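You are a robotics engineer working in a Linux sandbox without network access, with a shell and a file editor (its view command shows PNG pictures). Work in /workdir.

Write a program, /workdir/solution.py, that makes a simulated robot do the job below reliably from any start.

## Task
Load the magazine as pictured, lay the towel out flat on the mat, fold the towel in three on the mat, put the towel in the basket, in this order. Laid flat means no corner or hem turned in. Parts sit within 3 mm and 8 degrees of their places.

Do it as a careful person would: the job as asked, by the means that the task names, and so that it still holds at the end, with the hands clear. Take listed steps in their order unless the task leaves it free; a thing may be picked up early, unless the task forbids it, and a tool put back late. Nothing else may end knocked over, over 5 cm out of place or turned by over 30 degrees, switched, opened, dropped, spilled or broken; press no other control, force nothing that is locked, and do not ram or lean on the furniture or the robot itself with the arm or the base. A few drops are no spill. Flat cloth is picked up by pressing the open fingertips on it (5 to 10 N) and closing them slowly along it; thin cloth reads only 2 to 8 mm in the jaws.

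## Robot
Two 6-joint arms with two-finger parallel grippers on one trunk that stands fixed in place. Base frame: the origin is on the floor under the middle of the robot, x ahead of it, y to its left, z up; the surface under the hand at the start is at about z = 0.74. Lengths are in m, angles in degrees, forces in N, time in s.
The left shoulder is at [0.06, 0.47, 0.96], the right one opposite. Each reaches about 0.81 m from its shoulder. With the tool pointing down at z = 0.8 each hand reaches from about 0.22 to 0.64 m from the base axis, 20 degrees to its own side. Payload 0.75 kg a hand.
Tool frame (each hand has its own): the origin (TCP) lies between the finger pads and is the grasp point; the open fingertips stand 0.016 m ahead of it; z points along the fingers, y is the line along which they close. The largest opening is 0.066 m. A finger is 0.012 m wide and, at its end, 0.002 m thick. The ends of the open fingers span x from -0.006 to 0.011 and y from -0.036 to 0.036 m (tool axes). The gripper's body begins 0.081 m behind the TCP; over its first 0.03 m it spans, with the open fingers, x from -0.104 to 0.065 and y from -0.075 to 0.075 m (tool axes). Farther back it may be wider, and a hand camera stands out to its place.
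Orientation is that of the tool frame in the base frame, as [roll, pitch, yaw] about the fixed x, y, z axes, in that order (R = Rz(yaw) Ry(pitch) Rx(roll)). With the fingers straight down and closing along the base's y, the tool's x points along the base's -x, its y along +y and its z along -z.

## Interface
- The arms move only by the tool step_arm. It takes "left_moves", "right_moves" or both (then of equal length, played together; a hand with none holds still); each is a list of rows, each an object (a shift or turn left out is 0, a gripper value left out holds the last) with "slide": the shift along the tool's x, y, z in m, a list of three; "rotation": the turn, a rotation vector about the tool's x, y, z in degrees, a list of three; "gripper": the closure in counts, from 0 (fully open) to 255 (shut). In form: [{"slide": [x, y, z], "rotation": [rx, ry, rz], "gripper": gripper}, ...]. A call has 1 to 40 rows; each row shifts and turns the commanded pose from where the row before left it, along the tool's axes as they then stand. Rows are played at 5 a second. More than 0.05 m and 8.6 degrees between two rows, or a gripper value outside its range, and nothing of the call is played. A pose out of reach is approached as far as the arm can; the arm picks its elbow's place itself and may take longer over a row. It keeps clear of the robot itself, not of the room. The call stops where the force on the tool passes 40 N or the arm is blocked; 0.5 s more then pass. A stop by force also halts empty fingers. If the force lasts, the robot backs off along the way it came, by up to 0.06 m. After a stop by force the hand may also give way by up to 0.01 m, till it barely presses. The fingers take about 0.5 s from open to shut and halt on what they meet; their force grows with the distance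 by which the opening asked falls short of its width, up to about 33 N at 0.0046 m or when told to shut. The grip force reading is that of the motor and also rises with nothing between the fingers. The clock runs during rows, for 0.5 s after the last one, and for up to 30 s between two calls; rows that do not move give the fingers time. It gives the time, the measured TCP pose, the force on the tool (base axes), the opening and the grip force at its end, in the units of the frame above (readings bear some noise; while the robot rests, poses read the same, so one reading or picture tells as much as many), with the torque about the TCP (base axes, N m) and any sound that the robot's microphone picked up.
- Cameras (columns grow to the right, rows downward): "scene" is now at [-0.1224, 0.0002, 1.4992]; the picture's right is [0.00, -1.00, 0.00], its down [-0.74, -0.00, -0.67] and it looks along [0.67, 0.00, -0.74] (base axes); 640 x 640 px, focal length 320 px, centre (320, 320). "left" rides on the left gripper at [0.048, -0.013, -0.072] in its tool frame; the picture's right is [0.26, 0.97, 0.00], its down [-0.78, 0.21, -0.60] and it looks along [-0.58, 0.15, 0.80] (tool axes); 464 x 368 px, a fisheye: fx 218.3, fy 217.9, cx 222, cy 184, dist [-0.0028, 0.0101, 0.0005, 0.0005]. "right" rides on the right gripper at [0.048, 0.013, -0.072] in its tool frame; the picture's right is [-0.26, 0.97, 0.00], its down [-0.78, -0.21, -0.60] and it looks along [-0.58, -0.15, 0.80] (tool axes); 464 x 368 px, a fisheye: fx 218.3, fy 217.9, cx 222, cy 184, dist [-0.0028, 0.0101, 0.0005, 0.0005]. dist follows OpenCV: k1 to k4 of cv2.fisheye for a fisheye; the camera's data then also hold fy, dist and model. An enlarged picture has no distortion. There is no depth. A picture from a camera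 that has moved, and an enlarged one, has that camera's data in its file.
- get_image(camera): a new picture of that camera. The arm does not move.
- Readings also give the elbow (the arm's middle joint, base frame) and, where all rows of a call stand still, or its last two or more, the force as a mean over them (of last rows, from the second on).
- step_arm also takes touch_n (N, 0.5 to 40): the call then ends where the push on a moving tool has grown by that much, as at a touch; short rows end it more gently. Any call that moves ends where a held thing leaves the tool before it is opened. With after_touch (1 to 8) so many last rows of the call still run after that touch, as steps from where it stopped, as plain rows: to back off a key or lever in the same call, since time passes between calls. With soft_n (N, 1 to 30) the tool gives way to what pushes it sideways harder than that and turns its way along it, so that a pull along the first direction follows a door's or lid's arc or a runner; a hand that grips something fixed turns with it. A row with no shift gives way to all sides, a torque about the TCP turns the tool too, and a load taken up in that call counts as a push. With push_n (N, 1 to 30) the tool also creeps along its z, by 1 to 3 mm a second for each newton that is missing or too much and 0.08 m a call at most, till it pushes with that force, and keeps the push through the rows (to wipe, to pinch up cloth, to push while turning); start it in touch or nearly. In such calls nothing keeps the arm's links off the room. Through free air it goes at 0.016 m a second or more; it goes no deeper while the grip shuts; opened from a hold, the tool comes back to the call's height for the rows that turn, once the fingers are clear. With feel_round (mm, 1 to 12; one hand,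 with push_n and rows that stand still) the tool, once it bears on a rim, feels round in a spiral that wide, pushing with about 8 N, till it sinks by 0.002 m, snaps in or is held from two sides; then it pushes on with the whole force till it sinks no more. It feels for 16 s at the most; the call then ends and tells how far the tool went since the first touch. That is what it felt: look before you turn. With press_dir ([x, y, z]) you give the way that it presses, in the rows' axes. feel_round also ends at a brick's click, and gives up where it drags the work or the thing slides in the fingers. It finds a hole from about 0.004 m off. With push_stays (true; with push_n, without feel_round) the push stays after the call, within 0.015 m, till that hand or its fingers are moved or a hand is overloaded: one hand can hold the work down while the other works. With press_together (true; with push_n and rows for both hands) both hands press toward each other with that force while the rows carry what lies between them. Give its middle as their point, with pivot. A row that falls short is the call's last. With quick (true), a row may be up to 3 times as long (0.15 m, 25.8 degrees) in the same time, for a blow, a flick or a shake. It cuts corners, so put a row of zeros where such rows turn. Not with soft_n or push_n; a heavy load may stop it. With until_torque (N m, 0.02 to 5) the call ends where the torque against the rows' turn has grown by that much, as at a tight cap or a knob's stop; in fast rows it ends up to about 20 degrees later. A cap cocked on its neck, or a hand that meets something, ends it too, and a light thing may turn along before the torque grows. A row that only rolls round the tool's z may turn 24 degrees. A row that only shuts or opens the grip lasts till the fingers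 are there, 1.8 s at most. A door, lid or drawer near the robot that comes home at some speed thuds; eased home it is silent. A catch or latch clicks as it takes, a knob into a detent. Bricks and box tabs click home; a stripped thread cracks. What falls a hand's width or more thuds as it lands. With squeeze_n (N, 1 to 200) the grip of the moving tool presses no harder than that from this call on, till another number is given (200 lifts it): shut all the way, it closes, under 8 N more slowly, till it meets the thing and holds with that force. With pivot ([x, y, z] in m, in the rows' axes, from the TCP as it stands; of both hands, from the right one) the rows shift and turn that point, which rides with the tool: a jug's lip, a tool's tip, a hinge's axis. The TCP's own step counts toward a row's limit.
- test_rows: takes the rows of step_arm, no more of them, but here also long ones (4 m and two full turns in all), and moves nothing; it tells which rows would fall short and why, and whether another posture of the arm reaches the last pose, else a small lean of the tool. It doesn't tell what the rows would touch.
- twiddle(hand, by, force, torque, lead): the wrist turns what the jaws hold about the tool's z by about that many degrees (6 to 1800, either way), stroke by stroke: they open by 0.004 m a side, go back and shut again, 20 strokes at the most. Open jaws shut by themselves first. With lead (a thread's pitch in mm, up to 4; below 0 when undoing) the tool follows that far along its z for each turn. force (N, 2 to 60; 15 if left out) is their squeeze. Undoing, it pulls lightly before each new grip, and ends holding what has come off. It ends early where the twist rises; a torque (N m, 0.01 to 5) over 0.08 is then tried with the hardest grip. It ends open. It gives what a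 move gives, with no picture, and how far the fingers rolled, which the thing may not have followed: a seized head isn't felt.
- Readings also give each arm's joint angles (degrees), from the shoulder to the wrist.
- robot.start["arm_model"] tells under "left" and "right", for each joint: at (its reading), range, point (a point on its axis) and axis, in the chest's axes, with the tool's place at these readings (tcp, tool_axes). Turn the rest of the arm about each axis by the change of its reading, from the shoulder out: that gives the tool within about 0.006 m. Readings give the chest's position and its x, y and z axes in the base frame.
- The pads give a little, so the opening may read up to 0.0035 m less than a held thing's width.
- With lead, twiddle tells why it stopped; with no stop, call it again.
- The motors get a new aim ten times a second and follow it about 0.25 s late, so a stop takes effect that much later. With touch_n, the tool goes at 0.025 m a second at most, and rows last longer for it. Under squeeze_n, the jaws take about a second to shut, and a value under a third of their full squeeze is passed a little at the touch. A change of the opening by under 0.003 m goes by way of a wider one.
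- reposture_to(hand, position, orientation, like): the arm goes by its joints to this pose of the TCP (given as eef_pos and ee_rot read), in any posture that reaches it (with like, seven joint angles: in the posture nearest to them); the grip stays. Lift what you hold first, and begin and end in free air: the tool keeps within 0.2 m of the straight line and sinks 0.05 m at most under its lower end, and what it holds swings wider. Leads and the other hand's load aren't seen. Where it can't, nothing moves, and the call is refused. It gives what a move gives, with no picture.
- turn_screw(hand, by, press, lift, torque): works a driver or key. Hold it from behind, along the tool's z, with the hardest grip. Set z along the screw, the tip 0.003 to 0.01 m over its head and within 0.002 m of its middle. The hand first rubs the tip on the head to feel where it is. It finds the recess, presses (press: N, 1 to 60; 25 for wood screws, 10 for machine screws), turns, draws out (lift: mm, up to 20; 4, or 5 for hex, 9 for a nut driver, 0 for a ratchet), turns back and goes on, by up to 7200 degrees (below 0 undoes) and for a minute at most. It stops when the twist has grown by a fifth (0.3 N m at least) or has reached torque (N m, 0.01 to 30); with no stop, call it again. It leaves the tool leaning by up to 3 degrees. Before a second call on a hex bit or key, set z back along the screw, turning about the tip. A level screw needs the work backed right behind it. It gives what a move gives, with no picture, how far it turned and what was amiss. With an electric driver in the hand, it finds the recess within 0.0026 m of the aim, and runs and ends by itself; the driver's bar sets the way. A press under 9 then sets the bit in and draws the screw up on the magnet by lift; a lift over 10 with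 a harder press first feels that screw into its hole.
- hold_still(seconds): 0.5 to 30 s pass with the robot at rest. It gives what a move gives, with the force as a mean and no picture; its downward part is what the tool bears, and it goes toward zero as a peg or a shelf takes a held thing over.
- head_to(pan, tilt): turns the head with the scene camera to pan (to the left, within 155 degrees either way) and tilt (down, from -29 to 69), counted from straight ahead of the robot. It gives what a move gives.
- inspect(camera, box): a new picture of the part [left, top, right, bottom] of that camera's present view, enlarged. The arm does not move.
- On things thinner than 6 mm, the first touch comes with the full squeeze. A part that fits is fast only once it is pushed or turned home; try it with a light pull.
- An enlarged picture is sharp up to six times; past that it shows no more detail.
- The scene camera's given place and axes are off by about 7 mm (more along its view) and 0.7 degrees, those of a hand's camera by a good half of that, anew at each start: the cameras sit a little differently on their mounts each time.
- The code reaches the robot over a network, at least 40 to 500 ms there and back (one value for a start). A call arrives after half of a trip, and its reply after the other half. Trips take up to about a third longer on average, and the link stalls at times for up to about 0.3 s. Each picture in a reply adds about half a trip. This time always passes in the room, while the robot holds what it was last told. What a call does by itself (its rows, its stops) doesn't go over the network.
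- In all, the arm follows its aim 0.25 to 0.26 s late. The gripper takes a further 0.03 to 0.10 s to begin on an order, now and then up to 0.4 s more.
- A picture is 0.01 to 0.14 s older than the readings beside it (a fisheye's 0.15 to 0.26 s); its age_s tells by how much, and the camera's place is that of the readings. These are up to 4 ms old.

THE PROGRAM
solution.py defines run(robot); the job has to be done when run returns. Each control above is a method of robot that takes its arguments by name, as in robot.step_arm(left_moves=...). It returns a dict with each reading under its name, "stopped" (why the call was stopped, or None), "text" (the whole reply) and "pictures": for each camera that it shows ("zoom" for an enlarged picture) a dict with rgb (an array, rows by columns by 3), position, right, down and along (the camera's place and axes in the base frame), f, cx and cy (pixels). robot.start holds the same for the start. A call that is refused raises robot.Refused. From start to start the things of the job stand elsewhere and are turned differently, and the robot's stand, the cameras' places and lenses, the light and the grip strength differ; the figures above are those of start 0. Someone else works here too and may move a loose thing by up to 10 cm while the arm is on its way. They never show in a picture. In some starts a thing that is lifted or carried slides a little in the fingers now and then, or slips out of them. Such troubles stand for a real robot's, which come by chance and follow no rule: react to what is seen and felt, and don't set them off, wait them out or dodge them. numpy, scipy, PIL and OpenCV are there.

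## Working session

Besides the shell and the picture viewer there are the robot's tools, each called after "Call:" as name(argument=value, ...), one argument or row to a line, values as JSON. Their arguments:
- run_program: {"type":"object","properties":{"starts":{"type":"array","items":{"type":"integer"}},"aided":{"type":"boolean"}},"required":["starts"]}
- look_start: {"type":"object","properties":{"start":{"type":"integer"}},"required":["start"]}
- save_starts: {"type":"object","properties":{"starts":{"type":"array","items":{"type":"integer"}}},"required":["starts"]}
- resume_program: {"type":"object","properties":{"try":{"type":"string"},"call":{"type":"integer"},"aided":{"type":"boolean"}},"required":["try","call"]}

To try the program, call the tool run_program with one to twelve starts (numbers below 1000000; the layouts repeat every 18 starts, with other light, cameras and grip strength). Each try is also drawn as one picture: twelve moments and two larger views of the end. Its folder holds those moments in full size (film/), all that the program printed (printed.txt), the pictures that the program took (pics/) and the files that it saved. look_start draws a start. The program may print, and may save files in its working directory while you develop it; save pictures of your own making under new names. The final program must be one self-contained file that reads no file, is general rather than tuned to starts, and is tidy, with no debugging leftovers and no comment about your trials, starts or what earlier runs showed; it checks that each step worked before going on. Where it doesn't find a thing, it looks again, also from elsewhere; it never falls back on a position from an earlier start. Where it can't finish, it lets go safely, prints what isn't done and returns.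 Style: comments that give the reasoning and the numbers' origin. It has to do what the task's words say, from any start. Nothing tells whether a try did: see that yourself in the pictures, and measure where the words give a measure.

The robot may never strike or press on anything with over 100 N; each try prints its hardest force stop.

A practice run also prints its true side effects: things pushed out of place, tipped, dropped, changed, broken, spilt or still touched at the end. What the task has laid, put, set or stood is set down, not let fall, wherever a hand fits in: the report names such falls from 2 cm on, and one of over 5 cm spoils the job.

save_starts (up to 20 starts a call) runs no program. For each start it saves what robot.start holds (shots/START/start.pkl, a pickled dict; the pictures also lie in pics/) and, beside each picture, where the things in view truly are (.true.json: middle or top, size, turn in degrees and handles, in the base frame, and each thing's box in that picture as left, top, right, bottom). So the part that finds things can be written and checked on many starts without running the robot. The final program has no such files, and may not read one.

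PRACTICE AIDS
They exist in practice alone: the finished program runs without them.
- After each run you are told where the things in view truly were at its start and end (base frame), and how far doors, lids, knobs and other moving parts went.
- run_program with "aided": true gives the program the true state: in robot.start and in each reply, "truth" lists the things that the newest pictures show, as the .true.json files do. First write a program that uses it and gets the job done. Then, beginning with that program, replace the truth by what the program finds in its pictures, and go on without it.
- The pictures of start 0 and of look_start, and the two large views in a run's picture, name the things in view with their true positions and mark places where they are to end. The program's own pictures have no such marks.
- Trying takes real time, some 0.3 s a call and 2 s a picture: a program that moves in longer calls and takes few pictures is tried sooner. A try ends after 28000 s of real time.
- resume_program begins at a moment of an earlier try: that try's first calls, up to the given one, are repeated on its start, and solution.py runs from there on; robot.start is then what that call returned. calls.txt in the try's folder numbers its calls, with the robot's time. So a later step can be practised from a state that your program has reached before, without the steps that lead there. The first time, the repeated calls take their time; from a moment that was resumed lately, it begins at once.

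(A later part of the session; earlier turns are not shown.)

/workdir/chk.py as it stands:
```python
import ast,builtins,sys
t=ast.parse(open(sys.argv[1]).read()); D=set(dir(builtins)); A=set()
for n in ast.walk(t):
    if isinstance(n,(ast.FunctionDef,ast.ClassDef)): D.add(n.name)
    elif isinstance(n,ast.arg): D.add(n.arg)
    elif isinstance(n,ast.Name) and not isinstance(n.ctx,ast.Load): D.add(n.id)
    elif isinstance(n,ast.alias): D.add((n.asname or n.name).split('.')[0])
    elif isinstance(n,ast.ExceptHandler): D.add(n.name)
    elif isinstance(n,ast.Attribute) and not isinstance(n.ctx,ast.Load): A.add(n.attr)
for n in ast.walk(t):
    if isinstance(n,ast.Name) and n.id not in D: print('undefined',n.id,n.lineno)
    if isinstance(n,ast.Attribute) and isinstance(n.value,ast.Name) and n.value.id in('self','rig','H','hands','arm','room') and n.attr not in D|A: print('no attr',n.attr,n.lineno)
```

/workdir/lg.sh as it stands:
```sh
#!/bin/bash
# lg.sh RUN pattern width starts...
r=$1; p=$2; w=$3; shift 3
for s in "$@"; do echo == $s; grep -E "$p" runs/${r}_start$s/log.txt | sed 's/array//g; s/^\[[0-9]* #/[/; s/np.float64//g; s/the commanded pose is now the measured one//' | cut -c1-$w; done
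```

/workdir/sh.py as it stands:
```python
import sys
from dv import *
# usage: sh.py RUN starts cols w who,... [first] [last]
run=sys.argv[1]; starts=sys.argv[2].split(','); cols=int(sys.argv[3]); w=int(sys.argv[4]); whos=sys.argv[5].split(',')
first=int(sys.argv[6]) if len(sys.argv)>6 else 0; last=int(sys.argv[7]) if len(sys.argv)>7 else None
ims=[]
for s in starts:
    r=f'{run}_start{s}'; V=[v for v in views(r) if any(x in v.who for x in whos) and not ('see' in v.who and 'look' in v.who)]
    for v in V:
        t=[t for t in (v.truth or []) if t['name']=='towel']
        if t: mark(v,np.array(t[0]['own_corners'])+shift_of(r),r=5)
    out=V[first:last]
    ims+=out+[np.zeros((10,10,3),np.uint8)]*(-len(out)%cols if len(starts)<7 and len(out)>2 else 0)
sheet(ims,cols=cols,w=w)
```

Call:
run_program(
  starts=[0,11,12,2,5,8],
  aided=true,
)

```text
start 0: the program ran to its end; ended at 462 s after 217 calls; force stops 1, the hardest at 45 N; side effects: mg towel is still touched; picture: runs/032_start0/film.png
truly, at the start (base frame, m): plain weld tip middle [0.448, 0.213, 0.751], turned 18.0 degrees; plain weld tip middle [0.493, 0.367, 0.751], turned -99.0 degrees; plain weld tip middle [0.407, 0.33, 0.751], turned 72.0 degrees; plain weld tip middle [0.455, 0.5, 0.751], turned 86.0 degrees; plain weld tip middle [0.417, 0.292, 0.751], turned 19.0 degrees; coated weld tip middle [0.507, 0.185, 0.751], turned -117.0 degrees; coated weld tip middle [0.344, 0.35, 0.751], turned -109.0 degrees; coated weld tip middle [0.396, 0.485, 0.751], turned -16.0 degrees; coated weld tip middle [0.432, 0.372, 0.751], turned 55.0 degrees; coated weld tip middle [0.478, 0.319, 0.751], turned 169.0 degrees; magazine cover middle [0.62, 0.415, 0.75], turned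 9.0 degrees; towel middle [0.464, -0.33, 0.759], its own corners [[0.489, -0.303, 0.741], [0.511, -0.411, 0.741], [0.496, -0.441, 0.748], [0.361, -0.245, 0.741]], 35% lying open; mat top [0.52, -0.025, 0.744], turned -90.0 degrees; basket top [0.672, -0.422, 0.744], turned -93.0 degrees
truly, at the end (base frame, m): plain weld tip middle [0.448, 0.213, 0.751], turned 18.0 degrees; plain weld tip middle [0.493, 0.367, 0.751], turned -99.0 degrees; plain weld tip middle [0.407, 0.33, 0.751], turned 72.0 degrees; plain weld tip middle [0.455, 0.5, 0.751], turned 86.0 degrees; plain weld tip middle [0.417, 0.292, 0.751], turned 19.0 degrees; coated weld tip middle [0.507, 0.185, 0.751], turned -117.0 degrees; coated weld tip middle [0.344, 0.35, 0.751], turned -109.0 degrees; coated weld tip middle [0.396, 0.485, 0.751], turned -16.0 degrees; coated weld tip middle [0.432, 0.372, 0.751], turned 55.0 degrees; coated weld tip middle [0.478, 0.319, 0.751], turned 169.0 degrees; magazine cover middle [0.62, 0.415, 0.75], turned 9.0 degrees; towel middle [0.399, -0.028, 0.75], its own corners [[0.449, 0.112, 0.752], [0.361, 0.12, 0.746], [0.351, -0.12, 0.745], [0.429, -0.171, 0.78]], 33% lying open; mat top [0.52, -0.025, 0.744], turned -90.0 degrees; basket top [0.672, -0.422, 0.744], turned -93.0 degrees; basket middle [0.672, -0.422, 0.76], turned -93.0 degrees
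EXC Trouble('a move was cut short (stopped in row 4 (right hand): the force on the tool passed its limit at 45 N (the readings are from after the stop); the commanded pose is now the measured one)') ['stow', 'g', 'pinch', 'move']
wall 887

start 11: the program ran to its end; ended at 409 s after 235 calls; force stops 0; side effects: mg towel is still touched; picture: runs/032_start11/film.png
truly, at the start (base frame, m): plain weld tip middle [0.37, 0.199, 0.751], turned -57.0 degrees; plain weld tip middle [0.412, 0.217, 0.751], turned 79.0 degrees; plain weld tip middle [0.235, 0.23, 0.751], turned 74.0 degrees; plain weld tip middle [0.359, 0.452, 0.751], turned -42.0 degrees; plain weld tip middle [0.58, 0.264, 0.751], turned 52.0 degrees; coated weld tip middle [0.451, 0.344, 0.751], turned -42.0 degrees; coated weld tip middle [0.362, 0.283, 0.751], turned -54.0 degrees; coated weld tip middle [0.337, 0.566, 0.751], turned -60.0 degrees; coated weld tip middle [0.29, 0.21, 0.751], turned -107.0 degrees; coated weld tip middle [0.393, 0.41, 0.751], turned -45.0 degrees; magazine cover middle [0.558, 0.476, 0.75], turned -10.0 degrees; towel middle [0.375, -0.376, 0.757], its own corners [[0.398, -0.369, 0.741], [0.386, -0.491, 0.741], [0.31, -0.486, 0.741], [0.34, -0.285, 0.741]], 37% lying open; mat top [0.42, -0.025, 0.744], turned -90.0 degrees; basket top [0.617, -0.42, 0.744], turned -66.0 degrees; basket middle [0.617, -0.42, 0.76], turned -66.0 degrees
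truly, at the end (base frame, m): plain weld tip middle [0.37, 0.199, 0.751], turned -57.0 degrees; plain weld tip middle [0.412, 0.217, 0.751], turned 79.0 degrees; plain weld tip middle [0.235, 0.23, 0.751], turned 74.0 degrees; plain weld tip middle [0.58, 0.264, 0.751], turned 52.0 degrees; coated weld tip middle [0.362, 0.283, 0.751], turned -54.0 degrees; coated weld tip middle [0.29, 0.21, 0.751], turned -107.0 degrees; magazine cover middle [0.558, 0.476, 0.75], turned -10.0 degrees; towel middle [0.37, -0.166, 0.751], its own corners [[0.432, -0.004, 0.751], [0.304, -0.096, 0.745], [0.352, -0.309, 0.76], [0.407, -0.098, 0.76]], 39% lying open; mat top [0.42, -0.025, 0.744], turned -90.0 degrees; basket top [0.617, -0.42, 0.744], turned -66.0 degrees; basket middle [0.617, -0.42, 0.76], turned -66.0 degrees; leaflet middle [0.747, 0.157, 0.873], turned -92.0 degrees
wall 971

start 12: the program ran to its end; ended at 361 s after 206 calls; force stops 0; side effects: mg towel is still touched; picture: runs/032_start12/film.png
truly, at the start (base frame, m): plain weld tip middle [0.592, 0.374, 0.751], turned -171.0 degrees; plain weld tip middle [0.618, 0.328, 0.751], turned 44.0 degrees; plain weld tip middle [0.461, 0.468, 0.751], turned 170.0 degrees; plain weld tip middle [0.562, 0.465, 0.751], turned 171.0 degrees; plain weld tip middle [0.515, 0.436, 0.751], turned 6.0 degrees; coated weld tip middle [0.436, 0.27, 0.751], turned 121.0 degrees; coated weld tip middle [0.478, 0.231, 0.751], turned -17.0 degrees; coated weld tip middle [0.412, 0.15, 0.751], turned -105.0 degrees; coated weld tip middle [0.428, 0.228, 0.751], turned -52.0 degrees; coated weld tip middle [0.45, 0.352, 0.751], turned -47.0 degrees; magazine cover middle [0.699, 0.447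, 0.75], turned -59.0 degrees; towel middle [0.484, -0.377, 0.758], its own corners [[0.477, -0.354, 0.741], [0.525, -0.459, 0.741], [0.521, -0.489, 0.747], [0.403, -0.283, 0.741]], 32% lying open; mat top [0.57, -0.075, 0.744], turned -90.0 degrees; basket top [0.686, -0.462, 0.744], turned -89.0 degrees
truly, at the end (base frame, m): plain weld tip middle [0.592, 0.374, 0.751], turned -171.0 degrees; plain weld tip middle [0.618, 0.328, 0.751], turned 44.0 degrees; plain weld tip middle [0.461, 0.468, 0.751], turned 170.0 degrees; coated weld tip middle [0.436, 0.27, 0.751], turned 121.0 degrees; coated weld tip middle [0.478, 0.231, 0.751], turned -17.0 degrees; coated weld tip middle [0.412, 0.15, 0.751], turned -105.0 degrees; coated weld tip middle [0.428, 0.228, 0.751], turned -52.0 degrees; coated weld tip middle [0.45, 0.352, 0.751], turned -47.0 degrees; magazine cover middle [0.699, 0.447, 0.75], turned -59.0 degrees; towel middle [0.532, -0.072, 0.749], its own corners [[0.406, -0.156, 0.745], [0.409, 0.082, 0.745], [0.688, 0.059, 0.745], [0.631, -0.218, 0.745]], 87% lying open; mat top [0.57, -0.075, 0.744], turned -90.0 degrees; basket top [0.686, -0.462, 0.744], turned -89.0 degrees; leaflet middle [0.861, 0.098, 0.873], turned -81.0 degrees; basket middle [0.686, -0.462, 0.76], turned -89.0 degrees
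EXC Trouble('a side of the towel was not caught') ['fold']
wall 732

start 2: the program ran to its end; ended at 117 s after 83 calls; force stops 0; side effects: none; picture: runs/032_start2/film.png
truly, at the start (base frame, m): plain weld tip middle [0.353, 0.07, 0.751], turned 127.0 degrees; plain weld tip middle [0.391, 0.183, 0.751], turned -98.0 degrees; plain weld tip middle [0.344, 0.342, 0.751], turned -110.0 degrees; plain weld tip middle [0.34, 0.113, 0.751], turned 18.0 degrees; plain weld tip middle [0.462, 0.268, 0.751], turned 86.0 degrees; coated weld tip middle [0.299, 0.155, 0.751], turned 98.0 degrees; coated weld tip middle [0.442, 0.042, 0.751], turned -164.0 degrees; coated weld tip middle [0.31, 0.06, 0.751], turned -6.0 degrees; coated weld tip middle [0.344, 0.159, 0.751], turned 90.0 degrees; coated weld tip middle [0.615, 0.192, 0.751], turned 85.0 degrees; magazine cover middle [0.57, 0.309, 0.75], turned 13.0 degrees; towel middle [0.374, -0.55, 0.758], its own corners [[0.44, -0.538, 0.741], [0.385, -0.653, 0.742], [0.353, -0.672, 0.768], [0.353, -0.489, 0.741]], 34% lying open; mat top [0.47, -0.175, 0.744], turned -90.0 degrees; basket top [0.651, -0.55, 0.744], turned -95.0 degrees
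truly, at the end (base frame, m): plain weld tip middle [0.353, 0.07, 0.751], turned 127.0 degrees; plain weld tip middle [0.391, 0.183, 0.751], turned -98.0 degrees; plain weld tip middle [0.344, 0.342, 0.751], turned -110.0 degrees; plain weld tip middle [0.34, 0.113, 0.751], turned 18.0 degrees; plain weld tip middle [0.462, 0.268, 0.751], turned 86.0 degrees; coated weld tip middle [0.299, 0.155, 0.751], turned 98.0 degrees; coated weld tip middle [0.442, 0.042, 0.751], turned -164.0 degrees; coated weld tip middle [0.31, 0.06, 0.751], turned -6.0 degrees; coated weld tip middle [0.344, 0.159, 0.751], turned 90.0 degrees; magazine cover middle [0.57, 0.309, 0.75], turned 13.0 degrees; towel middle [0.374, -0.55, 0.758], its own corners [[0.44, -0.538, 0.741], [0.385, -0.653, 0.742], [0.353, -0.672, 0.768], [0.353, -0.489, 0.741]], 34% lying open; mat top [0.47, -0.175, 0.744], turned -90.0 degrees; basket top [0.651, -0.55, 0.744], turned -95.0 degrees; basket middle [0.651, -0.55, 0.76], turned -95.0 degrees
wall 138

start 5: the program ran to its end; ended at 527 s after 307 calls; force stops 1, the hardest at 55 N; side effects: none; picture: runs/032_start5/film.png
truly, at the start (base frame, m): plain weld tip middle [0.389, 0.132, 0.751], turned -145.0 degrees; plain weld tip middle [0.304, 0.164, 0.751], turned 139.0 degrees; plain weld tip middle [0.282, 0.103, 0.751], turned 98.0 degrees; plain weld tip middle [0.272, 0.254, 0.751], turned -67.0 degrees; plain weld tip middle [0.345, 0.191, 0.751], turned 173.0 degrees; coated weld tip middle [0.348, 0.143, 0.751], turned -19.0 degrees; coated weld tip middle [0.336, 0.352, 0.751], turned 48.0 degrees; coated weld tip middle [0.281, 0.217, 0.751], turned 81.0 degrees; coated weld tip middle [0.283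, 0.3, 0.751], turned -116.0 degrees; coated weld tip middle [0.33, 0.309, 0.751], turned 51.0 degrees; magazine cover middle [0.489, 0.378, 0.75], turned -173.0 degrees; towel middle [0.385, -0.507, 0.76], its own corners [[0.385, -0.482, 0.741], [0.403, -0.596, 0.741], [0.406, -0.61, 0.743], [0.316, -0.433, 0.745]], 29% lying open; mat top [0.42, -0.125, 0.744], turned -90.0 degrees; basket top [0.564, -0.529, 0.744], turned -85.0 degrees
truly, at the end (base frame, m): plain weld tip middle [0.389, 0.132, 0.751], turned -145.0 degrees; plain weld tip middle [0.304, 0.164, 0.751], turned 139.0 degrees; plain weld tip middle [0.282, 0.103, 0.751], turned 98.0 degrees; plain weld tip middle [0.272, 0.254, 0.751], turned -67.0 degrees; plain weld tip middle [0.345, 0.191, 0.751], turned 173.0 degrees; coated weld tip middle [0.348, 0.143, 0.751], turned -19.0 degrees; coated weld tip middle [0.336, 0.352, 0.751], turned 48.0 degrees; coated weld tip middle [0.281, 0.217, 0.751], turned 81.0 degrees; coated weld tip middle [0.283, 0.3, 0.751], turned -116.0 degrees; coated weld tip middle [0.33, 0.309, 0.751], turned 51.0 degrees; magazine cover middle [0.489, 0.378, 0.75], turned -173.0 degrees; towel middle [0.323, -0.099, 0.751], its own corners [[0.299, -0.006, 0.745], [0.277, -0.223, 0.745], [0.366, -0.249, 0.765], [0.361, 0.037, 0.761]], 32% lying open; mat top [0.42, -0.125, 0.744], turned -90.0 degrees; basket middle [0.564, -0.529, 0.76], turned -85.0 degrees
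EXC Trouble('a move was cut short (stopped in row 4 (right hand): the force on the tool passed its limit at 55 N (the readings are from after the stop); the commanded pose is now the measured one)') ['stow', 'g', 'pinch', 'move']
wall 1113

start 8: the program ran to its end; ended at 780 s after 363 calls; force stops 0; side effects: none; picture: runs/032_start8/film.png
truly, at the start (base frame, m): plain weld tip middle [0.367, 0.072, 0.751], turned 4.0 degrees; plain weld tip middle [0.26, 0.442, 0.751], turned 58.0 degrees; plain weld tip middle [0.288, 0.188, 0.751], turned 12.0 degrees; plain weld tip middle [0.293, 0.254, 0.751], turned 110.0 degrees; plain weld tip middle [0.279, 0.098, 0.751], turned 110.0 degrees; coated weld tip middle [0.268, 0.358, 0.751], turned 131.0 degrees; coated weld tip middle [0.434, 0.419, 0.751], turned 133.0 degrees; coated weld tip middle [0.396, 0.156, 0.751], turned -138.0 degrees; coated weld tip middle [0.388, 0.112, 0.751], turned -144.0 degrees; coated weld tip middle [0.25, 0.145, 0.751], turned -117.0 degrees; magazine cover middle [0.601, 0.309, 0.75], turned -152.0 degrees; towel middle [0.351, -0.501, 0.759], its own corners [[0.407, -0.472, 0.741], [0.331, -0.597, 0.741], [0.306, -0.621, 0.747], [0.32, -0.372, 0.743]], 35% lying open; mat top [0.42, -0.125, 0.744], turned -90.0 degrees; basket top [0.715, -0.447, 0.744], turned -82.0 degrees
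truly, at the end (base frame, m): plain weld tip middle [0.367, 0.072, 0.751], turned 4.0 degrees; plain weld tip middle [0.26, 0.442, 0.751], turned 58.0 degrees; plain weld tip middle [0.288, 0.188, 0.751], turned 12.0 degrees; plain weld tip middle [0.293, 0.254, 0.751], turned 110.0 degrees; plain weld tip middle [0.279, 0.098, 0.751], turned 110.0 degrees; coated weld tip middle [0.268, 0.358, 0.751], turned 131.0 degrees; coated weld tip middle [0.434, 0.419, 0.751], turned 133.0 degrees; coated weld tip middle [0.396, 0.156, 0.751], turned -138.0 degrees; coated weld tip middle [0.388, 0.112, 0.751], turned -144.0 degrees; coated weld tip middle [0.25, 0.145, 0.751], turned -117.0 degrees; magazine cover middle [0.601, 0.309, 0.75], turned -152.0 degrees; towel middle [0.732, -0.472, 0.75], its own corners [[0.699, -0.608, 0.745], [0.723, -0.357, 0.747], [0.765, -0.328, 0.767], [0.777, -0.599, 0.753]], 32% lying open; mat top [0.42, -0.125, 0.744], turned -90.0 degrees; basket top [0.715, -0.447, 0.744], turned -82.0 degrees
wall 2017
```

```bash
cd /workdir; ./lg.sh 032 "ROUND|pinch at|\] pinch|TROUBLE|\] hang|stopped'|POSTURE|^first" 125 0 11 12 2 5 8; python3 sh.py 032 0,11,12,5,8 8 240 see
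```

```text
== 0
ROUND 0 call 51 None
[60 v26] pinch right at [ 390.9 -251.5] close -3 lean 4 open 44 -> 1.9
[74 v29] pinch left at [410.9 -32.4] close -2 lean 11 open 44 -> 2.4
[76 v29] hang 300.0
[95 v33] pinch left at [490.7 -20.9] close 77 lean 24 open 44 -> 2.6
[98 v33] hang 211.2
ROUND 1 call 110 ['(445,138) 86° 132/173', '(432,-126) 90° 199/180']
[119 v37] pinch left at [449.7 108.1] close -94 lean 4 open 44 -> 1.2
[128 v38] pinch right at [ 456.  -104.8] close 43 lean 4 open 44 -> 0.0
[138 v39] pinch right at [464.3 -83. ] close 43 lean 4 open 52 -> 1.7
[148 v39] hang 248.8
[198 v45] pinch left at [547.7  99.5] close 177 lean 15 open 44 -> 2.4; right at [ 538.5 -159.9] close 177 lean 11 open 44 ->
  [460] {'stopped': 'stopped in row 4 (right hand): the force on the tool passed its limit at 45 N (the readings are from aft
== 11
ROUND 0 call 51 None
[60 v26] pinch right at [ 390.1 -472.5] close 115 lean 4 open 44 -> 3.2
[74 v29] pinch left at [379.8 -51.6] close -25 lean 11 open 44 -> 2.6
[78 v29] hang 303.2
[97 v33] pinch left at [391.6 -69.9] close 6 lean 11 open 44 -> 0.0
TROUBLE OutOfReach('a joint of the left arm is at its end') ['open_out', 'take', 'g', 'pinch', 'move', 'move', 'leg', 'solve'
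ROUND 1 call 113 None
[123 v37] pinch right at [477.8 116.9] close -33 lean 44 open 44 -> 2.2
TROUBLE Trouble("the towel's corner is not where it was") ['open_out', 'hold_true_corner', 'take']
ROUND 2 call 141 None
[150 v43] pinch right at [ 334.5 -127.9] close 10 lean 4 open 44 -> 8.6
[164 v46] pinch left at [393.3 -51.7] close -175 lean 4 open 44 -> 2.9
[167 v46] hang 300.6
[186 v50] pinch left at [465.6  17.1] close 79 lean 4 open 44 -> 2.9
[190 v50] hang 241.2
ROUND 3 call 202 None
[211 v54] pinch right at [411.5  92.3] close -13 lean 27 open 44 -> 2.6
[225 v57] pinch left at [443.1 -53.4] close -112 lean 19 open 44 -> 0.0
TROUBLE OutOfReach('a joint of the left arm is at its end') ['open_out', 'take', 'g', 'pinch', 'move', 'move', 'leg', 'solve'
== 12
ROUND 0 call 51 None
[61 v26] pinch right at [ 429.8 -298.6] close -11 lean 4 open 44 -> 2.4
[75 v29] pinch left at [490.  -46.8] close -139 lean 27 open 44 -> 2.2
[77 v29] hang 300.0
[97 v33] pinch left at [476.1 -54.2] close 53 lean 24 open 44 -> 2.2
[101 v33] hang 266.5
ROUND 1 call 113 ['(427,62) 90° 189/60', '(524,-173) 94° 68/61']
[122 v37] pinch left at [438.   36.3] close -81 lean 4 open 44 -> 2.6
[132 v38] pinch right at [ 529.8 -143.2] close 86 lean 4 open 44 -> 2.2
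[140 v38] hang 216.8
[206 v44] pinch left at [592.7  56.1] close -151 lean 27 open 44 -> 0.0; right at [ 584.1 -202.7] close 178 lean 11 open 44 -
== 2
ROUND 0 call 51 None
TROUBLE Trouble("the towel's corner is not where it was") ['open_out', 'hold_true_corner', 'take']
ROUND 1 call 60 None
TROUBLE Trouble("the towel's corner is not where it was") ['open_out', 'hold_true_corner', 'take']
ROUND 2 call 69 None
TROUBLE Trouble("the towel's corner is not where it was") ['open_out', 'hold_true_corner', 'take']
ROUND 3 call 78 None
TROUBLE Trouble("the towel's corner is not where it was") ['open_out', 'hold_true_corner', 'take']
== 5
ROUND 0 call 51 None
[61 v26] pinch right at [ 366.5 -594.8] close 167 lean 4 open 44 -> 2.3
[75 v29] pinch left at [360.2 -89.3] close -4 lean 24 open 44 -> 2.6
[77 v29] hang 300.0
[96 v33] pinch left at [432.9 -61.9] close 64 lean 24 open 44 -> 0.0
[106 v34] pinch left at [438.2 -61.7] close 64 lean 24 open 52 -> 2.1
[109 v34] hang 233.9
ROUND 1 call 121 ['(305,90) 85° 254/222', '(307,-203) 90° 80/236']
[129 v38] pinch left at [314.5  59.4] close -91 lean 4 open 44 -> 0.0
[139 v39] pinch left at [313.7  54.1] close -91 lean 4 open 52 -> 0.0
[149 v40] pinch left at [313.7  48.7] close -91 lean 4 open 60 -> 0.0
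TROUBLE Trouble('the left hand got no hold of the towel') ['lay_in_place', 'take']
ROUND 2 call 155 ['(306,86) 84° 110/67', '(307,-202) 91° 194/268']
[163 v43] pinch left at [316.5  55.7] close -86 lean 4 open 44 -> 0.0
[173 v44] pinch left at [317.8  49.8] close -86 lean 4 open 52 -> 0.0
[183 v45] pinch left at [318.1  45.8] close -86 lean 4 open 60 -> 0.0
TROUBLE Trouble('the left hand got no hold of the towel') ['lay_in_place', 'take']
ROUND 3 call 189 ['(307,83) 83° 93/59', '(307,-201) 90° 183/269']
[198 v48] pinch left at [319.4  52.8] close -83 lean 4 open 44 -> 0.0
[208 v49] pinch left at [320.3  47.1] close -83 lean 4 open 52 -> 2.6
[217 v50] pinch right at [ 314.9 -173.6] close 90 lean 4 open 44 -> 2.6
[222 v50] hang 198.5
[288 v56] pinch left at [460.4  24.9] close -179 lean 11 open 44 -> 2.6; right at [ 464.7 -233.9] close -179 lean 11 open 44 
  [526] {'stopped': 'stopped in row 4 (right hand): the force on the tool passed its limit at 55 N (the readings are from aft
== 8
ROUND 0 call 51 None
[59 v26] pinch right at [ 336.2 -404.8] close -46 lean 4 open 44 -> 0.0
[70 v27] pinch right at [ 338.  -407.8] close -46 lean 4 open 52 -> 2.6
[84 v30] pinch left at [356.4 -99. ] close -141 lean 19 open 44 -> 2.2
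[86 v30] hang 300.0
[105 v34] pinch left at [376.3 -99.7] close 51 lean 24 open 44 -> 2.2
[109 v34] hang 272.0
ROUND 1 call 121 None
[130 v38] pinch right at [362.7   2. ] close 10 lean 4 open 44 -> 2.6
[144 v41] pinch left at [ 314.5 -111.2] close -129 lean 19 open 44 -> 2.6
[147 v41] hang 300.8
[167 v45] pinch left at [ 406. -137.] close 30 lean 36 open 44 -> 2.2
[175 v45] hang 252.0
ROUND 2 call 187 None
[196 v49] pinch right at [357.3  -9.5] close 17 lean 4 open 44 -> 2.6
[210 v52] pinch left at [ 321.9 -100.3] close -130 lean 19 open 44 -> 2.2
[213 v52] hang 310.9
[232 v56] pinch left at [ 383.8 -109.1] close 52 lean 27 open 44 -> 2.2
[236 v56] hang 268.7
ROUND 3 call 248 ['(329,12) 91° 260/98', '(407,-272) 90° 160/167']
[257 v60] pinch left at [340.6 -15.3] close -83 lean 4 open 44 -> 2.6
[266 v61] pinch right at [ 400.2 -239.2] close 109 lean 4 open 44 -> 2.2
[271 v61] hang 211.4
[334 v67] pinch left at [464.9  14.1] close 179 lean 11 open 44 -> 2.2; right at [ 464.8 -248. ] close 179 lean 11 open 44 ->
[352 v70] pinch right at [ 313.1 -240.3] close 88 lean 4 open 64 -> 12.6
first -0.16999999999999993
```

```bash
cd /workdir && ls && wc -l src/*.py dev/*.py && cat build.sh && cat src/g_hands.py
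```

```text
build.sh
chk.py
dev
dv.py
fits.pkl
lg.sh
lib.py
m.png
m0.png
m1.png
m2.png
mk.sh
mkstate.py
mock.py
mont.py
o1.txt
o2.txt
pics
plot.py
runs
sh.py
shots
solution.py
src
start0
t1.py
t10.py
t11.py
t12.py
t13.py
t14.py
t15.py
t16.py
t17.py
t18.py
t2.py
t20.py
t21.py
t3.py
t4.py
t5.py
t6.py
t6b.py
t7.py
t8.py
t9.py
   202 src/a_geometry.py
   339 src/b_arm.py
   206 src/c_calibration.py
   310 src/d_room.py
   372 src/e_magazine.py
    99 src/f_towel.py
   253 src/g_hands.py
   263 src/h_laundry.py
    64 dev/base.py
    23 dev/e1.py
    29 dev/e10.py
    10 dev/e13.py
    35 dev/e14.py
     5 dev/e15.py
    26 dev/e16.py
    33 dev/e17.py
    21 dev/e18.py
    32 dev/e19.py
    12 dev/e2.py
    33 dev/e20.py
     2 dev/e21.py
    13 dev/e22.py
    25 dev/e3.py
    30 dev/e4.py
    13 dev/e5.py
    27 dev/e6.py
    21 dev/e7.py
    36 dev/e8.py
    27 dev/e9.py
   263 dev/f_old.py
    80 dev/hooks.py
    16 dev/kin0.py
    10 dev/pk.py
     1 dev/st.py
     4 dev/tr_mag.py
    14 dev/tr_tow.py
    73 dev/vis0.py
  3022 total
#!/bin/bash
# usage: build.sh experiment.py   (dev build)
cd /workdir; cat src/[a-y]_*.py > lib.py; cat lib.py dev/hooks.py "$@" > solution.py; python3 chk.py solution.py


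# ----------------------------------------------------------------------------
# Handling cloth
# ----------------------------------------------------------------------------

PINCH = 0.044                   # the opening that a pinch starts from; narrower ones raise no pleat
MARGIN = 0.008                  # from a finger end's middle to the hem: half its width and 2 mm
CLOTH_THICKNESS = 0.0035        # where fingers come to rest on it
SHOULDER_STIFFNESS = 300        # N m per rad, from the force readings against the depth of a command


def hand_points(p, R):
    return p + np.vstack([HAND_BODY, finger_points(0.03)[::3]]) @ R.T


def raised(pose, height):
    return pose[0] + height * UP, pose[1]


def tilted(R, towards, angle):
    """Tool axes with the fingers swung towards a level direction by so many degrees."""
    return turn(np.radians(angle) * np.cross(towards, UP)) @ R


class Grip:
    """A pinch at p with axes R. The inner finger stays in place, so that the rest of the towel
    is not pulled, and the outer one gathers the cloth. At the edge of a stack the outer finger
    runs on the table, `step` lower than the inner one, and so takes all layers along."""

    def __init__(self, p, R, opening, inward, step=0.0):
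        self.p, self.R, self.opening, self.step = p, R, opening, step
        self.inward = unit(at_height(R[:, 1], 0)) * np.sign(R[:, 1] @ inward)

    def pose(self, opening):
        """The hand's pose when it has closed to an opening."""
        opening = max(opening, 2.2 * self.step, 0.002)      # a gathered stack lies double
        angle = np.degrees(np.arcsin(self.step / opening))
        inner = self.p + self.opening / 2 * self.inward + self.step * UP
        return inner - opening / 2 * tilted(self.inward, self.inward, angle), tilted(self.R, self.inward, angle)

    def poses(self, count):
        return [self.pose(opening) for opening in np.linspace(self.opening, 0, count)]


class Hands:
    """Pinching, carrying, laying and wiping cloth."""

    def __init__(self, rig, room):
        self.rig, self.room, self.mat = rig, room, room.mat
        self.left, self.right = self.arms = rig.arms
        self.grips = {}

    def other(self, arm):
        return self.right if arm is self.left else self.left

    def see(self):
        """The towel as the head sees it, with the empty hands away: first found, then enlarged."""
        for arm in self.arms:
            if arm not in self.grips:
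                withdraw(self.rig, self.room, arm)
        rough = Cloth(self.rig.look(), self.mat.centre * [1, 0, 1] + [0, -0.1, 0], 0.65, 0.003)
        low, high = rough.outline.min(0), rough.outline.max(0)
        centre, half = (low + high) / 2, (high - low).max() / 2 + 0.03
        return Cloth(self.rig.look_over(centre, half), centre, half + 0.02)

    def check_unmoved(self, cloth):
        """Someone may have moved the towel while the hands were on their way."""
        plan = cloth.plan
        view = self.rig.look_over(cloth.centre, plan.size * plan.cell / 2)
        red = plan.draw(view, CLOTH_Z, redness(view.rgb)) > RED
        if np.sum(red & (cv2.dilate(cloth.mask, disc(6)) == 0)) * plan.cell ** 2 > 0.0004:
            raise Trouble("the towel has been moved")

    # --- poses ---

    def over(self, p, R, gap=0.0, opening=0.0):
        """The pose at which the lowest corner of the finger ends is `gap` over a layer of cloth at p."""
        ground = MAT_Z if self.mat.outside(p) < 0 else TABLE_Z
        lowest = 0.006 * abs(R[2, 0]) + (opening / 2 + 0.002) * abs(R[2, 1])
        return at_height(p, ground + CLOTH_THICKNESS + lowest + gap), R

    def reaching(self, arm, p, R=None):
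        """A pose at p with axes R, leaned away from the shoulder as far as it takes to get there.
        Without R the hand faces away from the shoulder."""
        R = pointing(heading(p - arm.shoulder), 10) if R is None else R
        R = arm.leaned_out(p, R, int(100 - np.degrees(np.arccos(np.clip(-R[2, 2], -1, 1)))))
        if R is None:
            raise OutOfReach("the %s arm cannot hold the towel there" % arm.name)
        return p, R

    def stance(self, arm, plan, yaw, slack, lean, opening=0.0, beside=None):
        """Tool axes R with level jaws that let an arm work through the poses `plan(R)`, as near to
        `yaw` and `lean` as reach and room allow. The yaw may differ by `slack` degrees; with 90,
        any will do. `beside` holds the other hand's poses, if it is to move."""
        options = [(abs(tilt - lean) + 0.5 * abs(off) + flip / 9, yaw + off + flip, tilt) for tilt in range(-12, 53, 4)
                   for off in range(-slack, slack + 1, 15) for flip in ((0, 180) if slack == 90 else (0,))]
        beside = np.vstack([hand_points(*pose) for pose in beside or [self.other(arm).aim()]])
        for _, turned, tilt in sorted(options):
            try:
                poses = plan(pointing(turned, tilt))
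                poses = [raised(poses[0], 0.05)] + poses + [raised(poses[-1], 0.035)]
                # A nearly straight wrist turns wildly; 1 cm of reach is kept for corrections.
                if (all(abs(arm.solve(p + extra * unit(p - arm.shoulder), R)[4]) > np.radians(10) for p, R in poses for extra in (0.01, -0.01))
                        and all(cdist(hand_points(*pose), beside).min() > 0.025 for pose in poses[1:-1])
                        and self.room.passable(arm, arm.solve(*poses[0]), poses, opening, margin=0.003)):
                    return pointing(turned, tilt)
            except OutOfReach:
                continue
        raise OutOfReach("the %s hand cannot get at the towel" % arm.name)

    # --- motions ---

    def move(self, *stages, **options):
        """Go through stages {arm: pose}, and make sure that what was held still is."""
        paths = {arm: [stage[arm] for stage in stages] for arm in stages[0]}
        try:
            reason = self.rig.move(paths, persist=True, **options)
        except OutOfReach:          # a straight line would wind the wrist up
            reason = self.rig.move(paths, persist=True, **{**options, "swing": True})
        if reason:
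            raise Trouble("a move was cut short (%s)" % reason)
        for arm in self.grips:
            if not self.holds(arm):
                raise Trouble("the towel slipped from the %s hand" % arm.name)

    def holds(self, arm):
        """Thin cloth reads 2 to 8 mm in the jaws, and empty jaws 0."""
        return arm.opening > 0.0008

    def hover(self, arm, pose, opening):
        travel(self.rig, self.room, arm, *raised(pose, 0.05), opening, TABLE_Z + 0.11)

    def rise(self, arms):
        """Go 4 cm up, leaning further where the reach ends."""
        self.move({arm: self.reaching(arm, *raised(arm.aim(), 0.04)) for arm in arms}, speed=0.08)

    def press(self, poses, force, opening=None):
        """Come down on the cloth near these poses, till each hand presses with about this force.
        A soft arm presses by staying behind its aim. Returns how far the aims lie over the poses."""
        heights = dict.fromkeys(poses, 0.008)
        self.move({arm: raised(pose, 0.008) for arm, pose in poses.items()}, speed=0.08, opening=opening, rest=1)
        free = {arm: np.clip((arm.pose()[0] - arm.aim()[0])[2], -0.002, 0.002) for arm in poses}
        for _ in range(8):
            missing = {arm: force * norm((p - arm.shoulder)[:2]) ** 2 / SHOULDER_STIFFNESS
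                       + free[arm] - (arm.pose()[0] - arm.aim()[0])[2] for arm, (p, _) in poses.items()}
            # 4 mm over the expected top, a hand that is behind has not necessarily met anything.
            going = [arm for arm in poses if missing[arm] > (0.0007 if heights[arm] < 0.004 else -0.002)]
            if not going:
                break
            for arm in going:
                heights[arm] -= np.clip(missing[arm] + 0.001, 0.002, 0.005)
            self.move({arm: raised(pose, heights[arm]) for arm, pose in poses.items()}, speed=0.03, rest=1)
        return heights

    def grip_for(self, p, R, opening, inward, step=0.0):
        return Grip(self.over(p, R, -CLOTH_THICKNESS if step else 0)[0], R, opening, inward, step)

    def pinch(self, grips, force=5):
        """From over the cloth: press the finger ends on it, close them along it in 2 s, and lift 2 cm."""
        heights = self.press({arm: grip.pose(grip.opening) for arm, grip in grips.items()}, force,
                             max(grip.opening for grip in grips.values()))
        self.move(*[{arm: raised(grip.poses(11)[k], heights[arm]) for arm, grip in grips.items()} for k in range(1, 11)],
                  opening=0.0, rows=1, rest=2)
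        self.move({arm: raised(grip.pose(0), 0.02) for arm, grip in grips.items()}, speed=0.06, rest=1)
        self.grips.update({arm: grip for arm, grip in grips.items() if self.holds(arm)})
        return all(arm in self.grips for arm in grips)

    def corner_grip(self, corner, R, opening, along=0.0):
        """The pinch with these axes that has both fingers just inside a corner, or on its first
        leg `along` from the tip."""
        across = unit(corner.legs[1] - (corner.legs[1] @ corner.legs[0]) * corner.legs[0])
        insets = [abs(leg @ R[:, 1]) * opening / 2 + MARGIN for leg in (corner.legs[0], across)]
        if along:
            p = corner.point + max(insets[0], along) * corner.legs[0] + insets[1] * across
        elif abs(corner.angle - 90) < 25:
            p = corner.point + insets[0] * corner.legs[0] + insets[1] * corner.legs[1]
        else:
            p = corner.point + (MARGIN + opening / 2) * corner.inward
        return self.grip_for(p, R, opening, corner.inward)

    def corner_stance(self, arm, corner, slack, along=0.0, beside=None):
        """Axes that close along a corner's first leg. With them the hand faces ahead once that
        leg is stretched towards the other hand."""
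        return self.stance(arm, lambda R: self.corner_grip(corner, R, PINCH, along).poses(2),
                           heading(corner.legs[0]) + 90 * arm.side, slack, 4, PINCH, beside)

    def take(self, arm, corner, R, along=0.0):
        """Pinch a corner, as the hand's own camera sees it. Each new attempt takes more cloth."""
        for opening in (PINCH, PINCH + 0.008, PINCH + 0.016):
            grip = self.corner_grip(corner, R, opening, along)
            self.hover(arm, (grip.p, R), MAX_OPENING)
            seen = Cloth(self.rig.close_up(arm, grip.p, 0.085), grip.p, 0.075)
            near = [c.point for c in seen.corners if norm(c.point - corner.point) < 0.025 and c.inward @ corner.inward > 0.7]
            if near:
                corner.point = min(near, key=lambda point: norm(point - corner.point))
                grip = self.corner_grip(corner, R, opening, along)
            if seen.depth(grip.p) < 0 or abs(seen.depth(corner.point)) > 0.025:
                raise Trouble("the towel's corner is not where it was")
            if self.pinch({arm: grip}):
                return
        raise Trouble("the %s hand got no hold of the towel" % arm.name)

    def let_go(self, *arms):
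        """Set the held cloth down, open the fingers and rise."""
        poses = {arm: [self.over(*arm.aim(), gap, 0.03) for gap in np.arange(0.005, 0.04, 0.004)] for arm in arms}
        self.move({arm: next((pose for pose in poses[arm] if self.room.clearance(*pose, 0.03) > 0.002), arm.aim()) for arm in arms}, speed=0.06)
        for arm in arms:
            del self.grips[arm]
        self.move({arm: arm.aim() for arm in arms}, opening=0.03, rest=2)
        self.rise(arms)

    def give_up_hold(self):
        """After a mishap: lay down whatever is held, as well as can be done from here."""
        held, self.grips = [arm for arm in self.grips if self.holds(arm)], {}
        for arm in held:
            p, R = arm.aim()
            for z in np.arange(MAT_Z + 0.02, p[2], 0.02):
                low = at_height(p, z), arm.leaned_out(at_height(p, z), R)
                if low[1] is not None and self.room.passable(arm, arm.goal, [low], 0.03):
                    self.rig.go(arm, *low, speed=0.12, persist=True)
                    break
        for arm in self.arms:
            self.rig.grip(arm, 0.03, 2)

    def fingertips(self, ways, force):
        """Press a fingertip of each hand, shut, on the first point of its way along the cloth.
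        Returns a function that gives the stage at a share of the ways."""
        axes, beside = {}, None
        for arm in sorted(ways, key=lambda arm: -norm(ways[arm][-1] - arm.shoulder)):
            axes[arm] = self.stance(arm, lambda R: [self.over(p, R) for p in ways[arm]], heading(ways[arm][0] - arm.shoulder),
                                    90, 16, beside=beside or [parked(self.other(arm))])
            beside = [self.over(p, axes[arm]) for p in ways[arm]]
        # The hand that is nearest to the other's place goes first.
        for arm in sorted(ways, key=lambda arm: norm(arm.aim()[0] - ways[self.other(arm)][0])):
            self.hover(arm, self.over(ways[arm][0], axes[arm]), 0.0)
        heights = self.press({arm: self.over(ways[arm][0], axes[arm]) for arm in ways}, force)
        return lambda share: {arm: self.over(start + share * (end - start), axes[arm], heights[arm]) for arm, (start, end) in ways.items()}

    def tug(self, ways):
        """Slide a fingertip of each hand from start to end, taking the cloth along.
        Cloth that is pulled too hard keeps wrinkles, so this ends once the hands fall behind."""
        stage = self.fingertips(ways, 3)

        def behind():
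            return sum((arm.aim()[0] - arm.pose()[0]) @ unit(end - start) for arm, (start, end) in ways.items())

        first, longest = behind(), max(norm(end - start) for start, end in ways.values())
        for share in np.linspace(0, 1, int(np.ceil(longest / 0.006)) + 1)[1:]:
            self.move(stage(share), speed=0.03, rest=1)
            if behind() - first > 0.016:
                break
        self.rise(ways)
```

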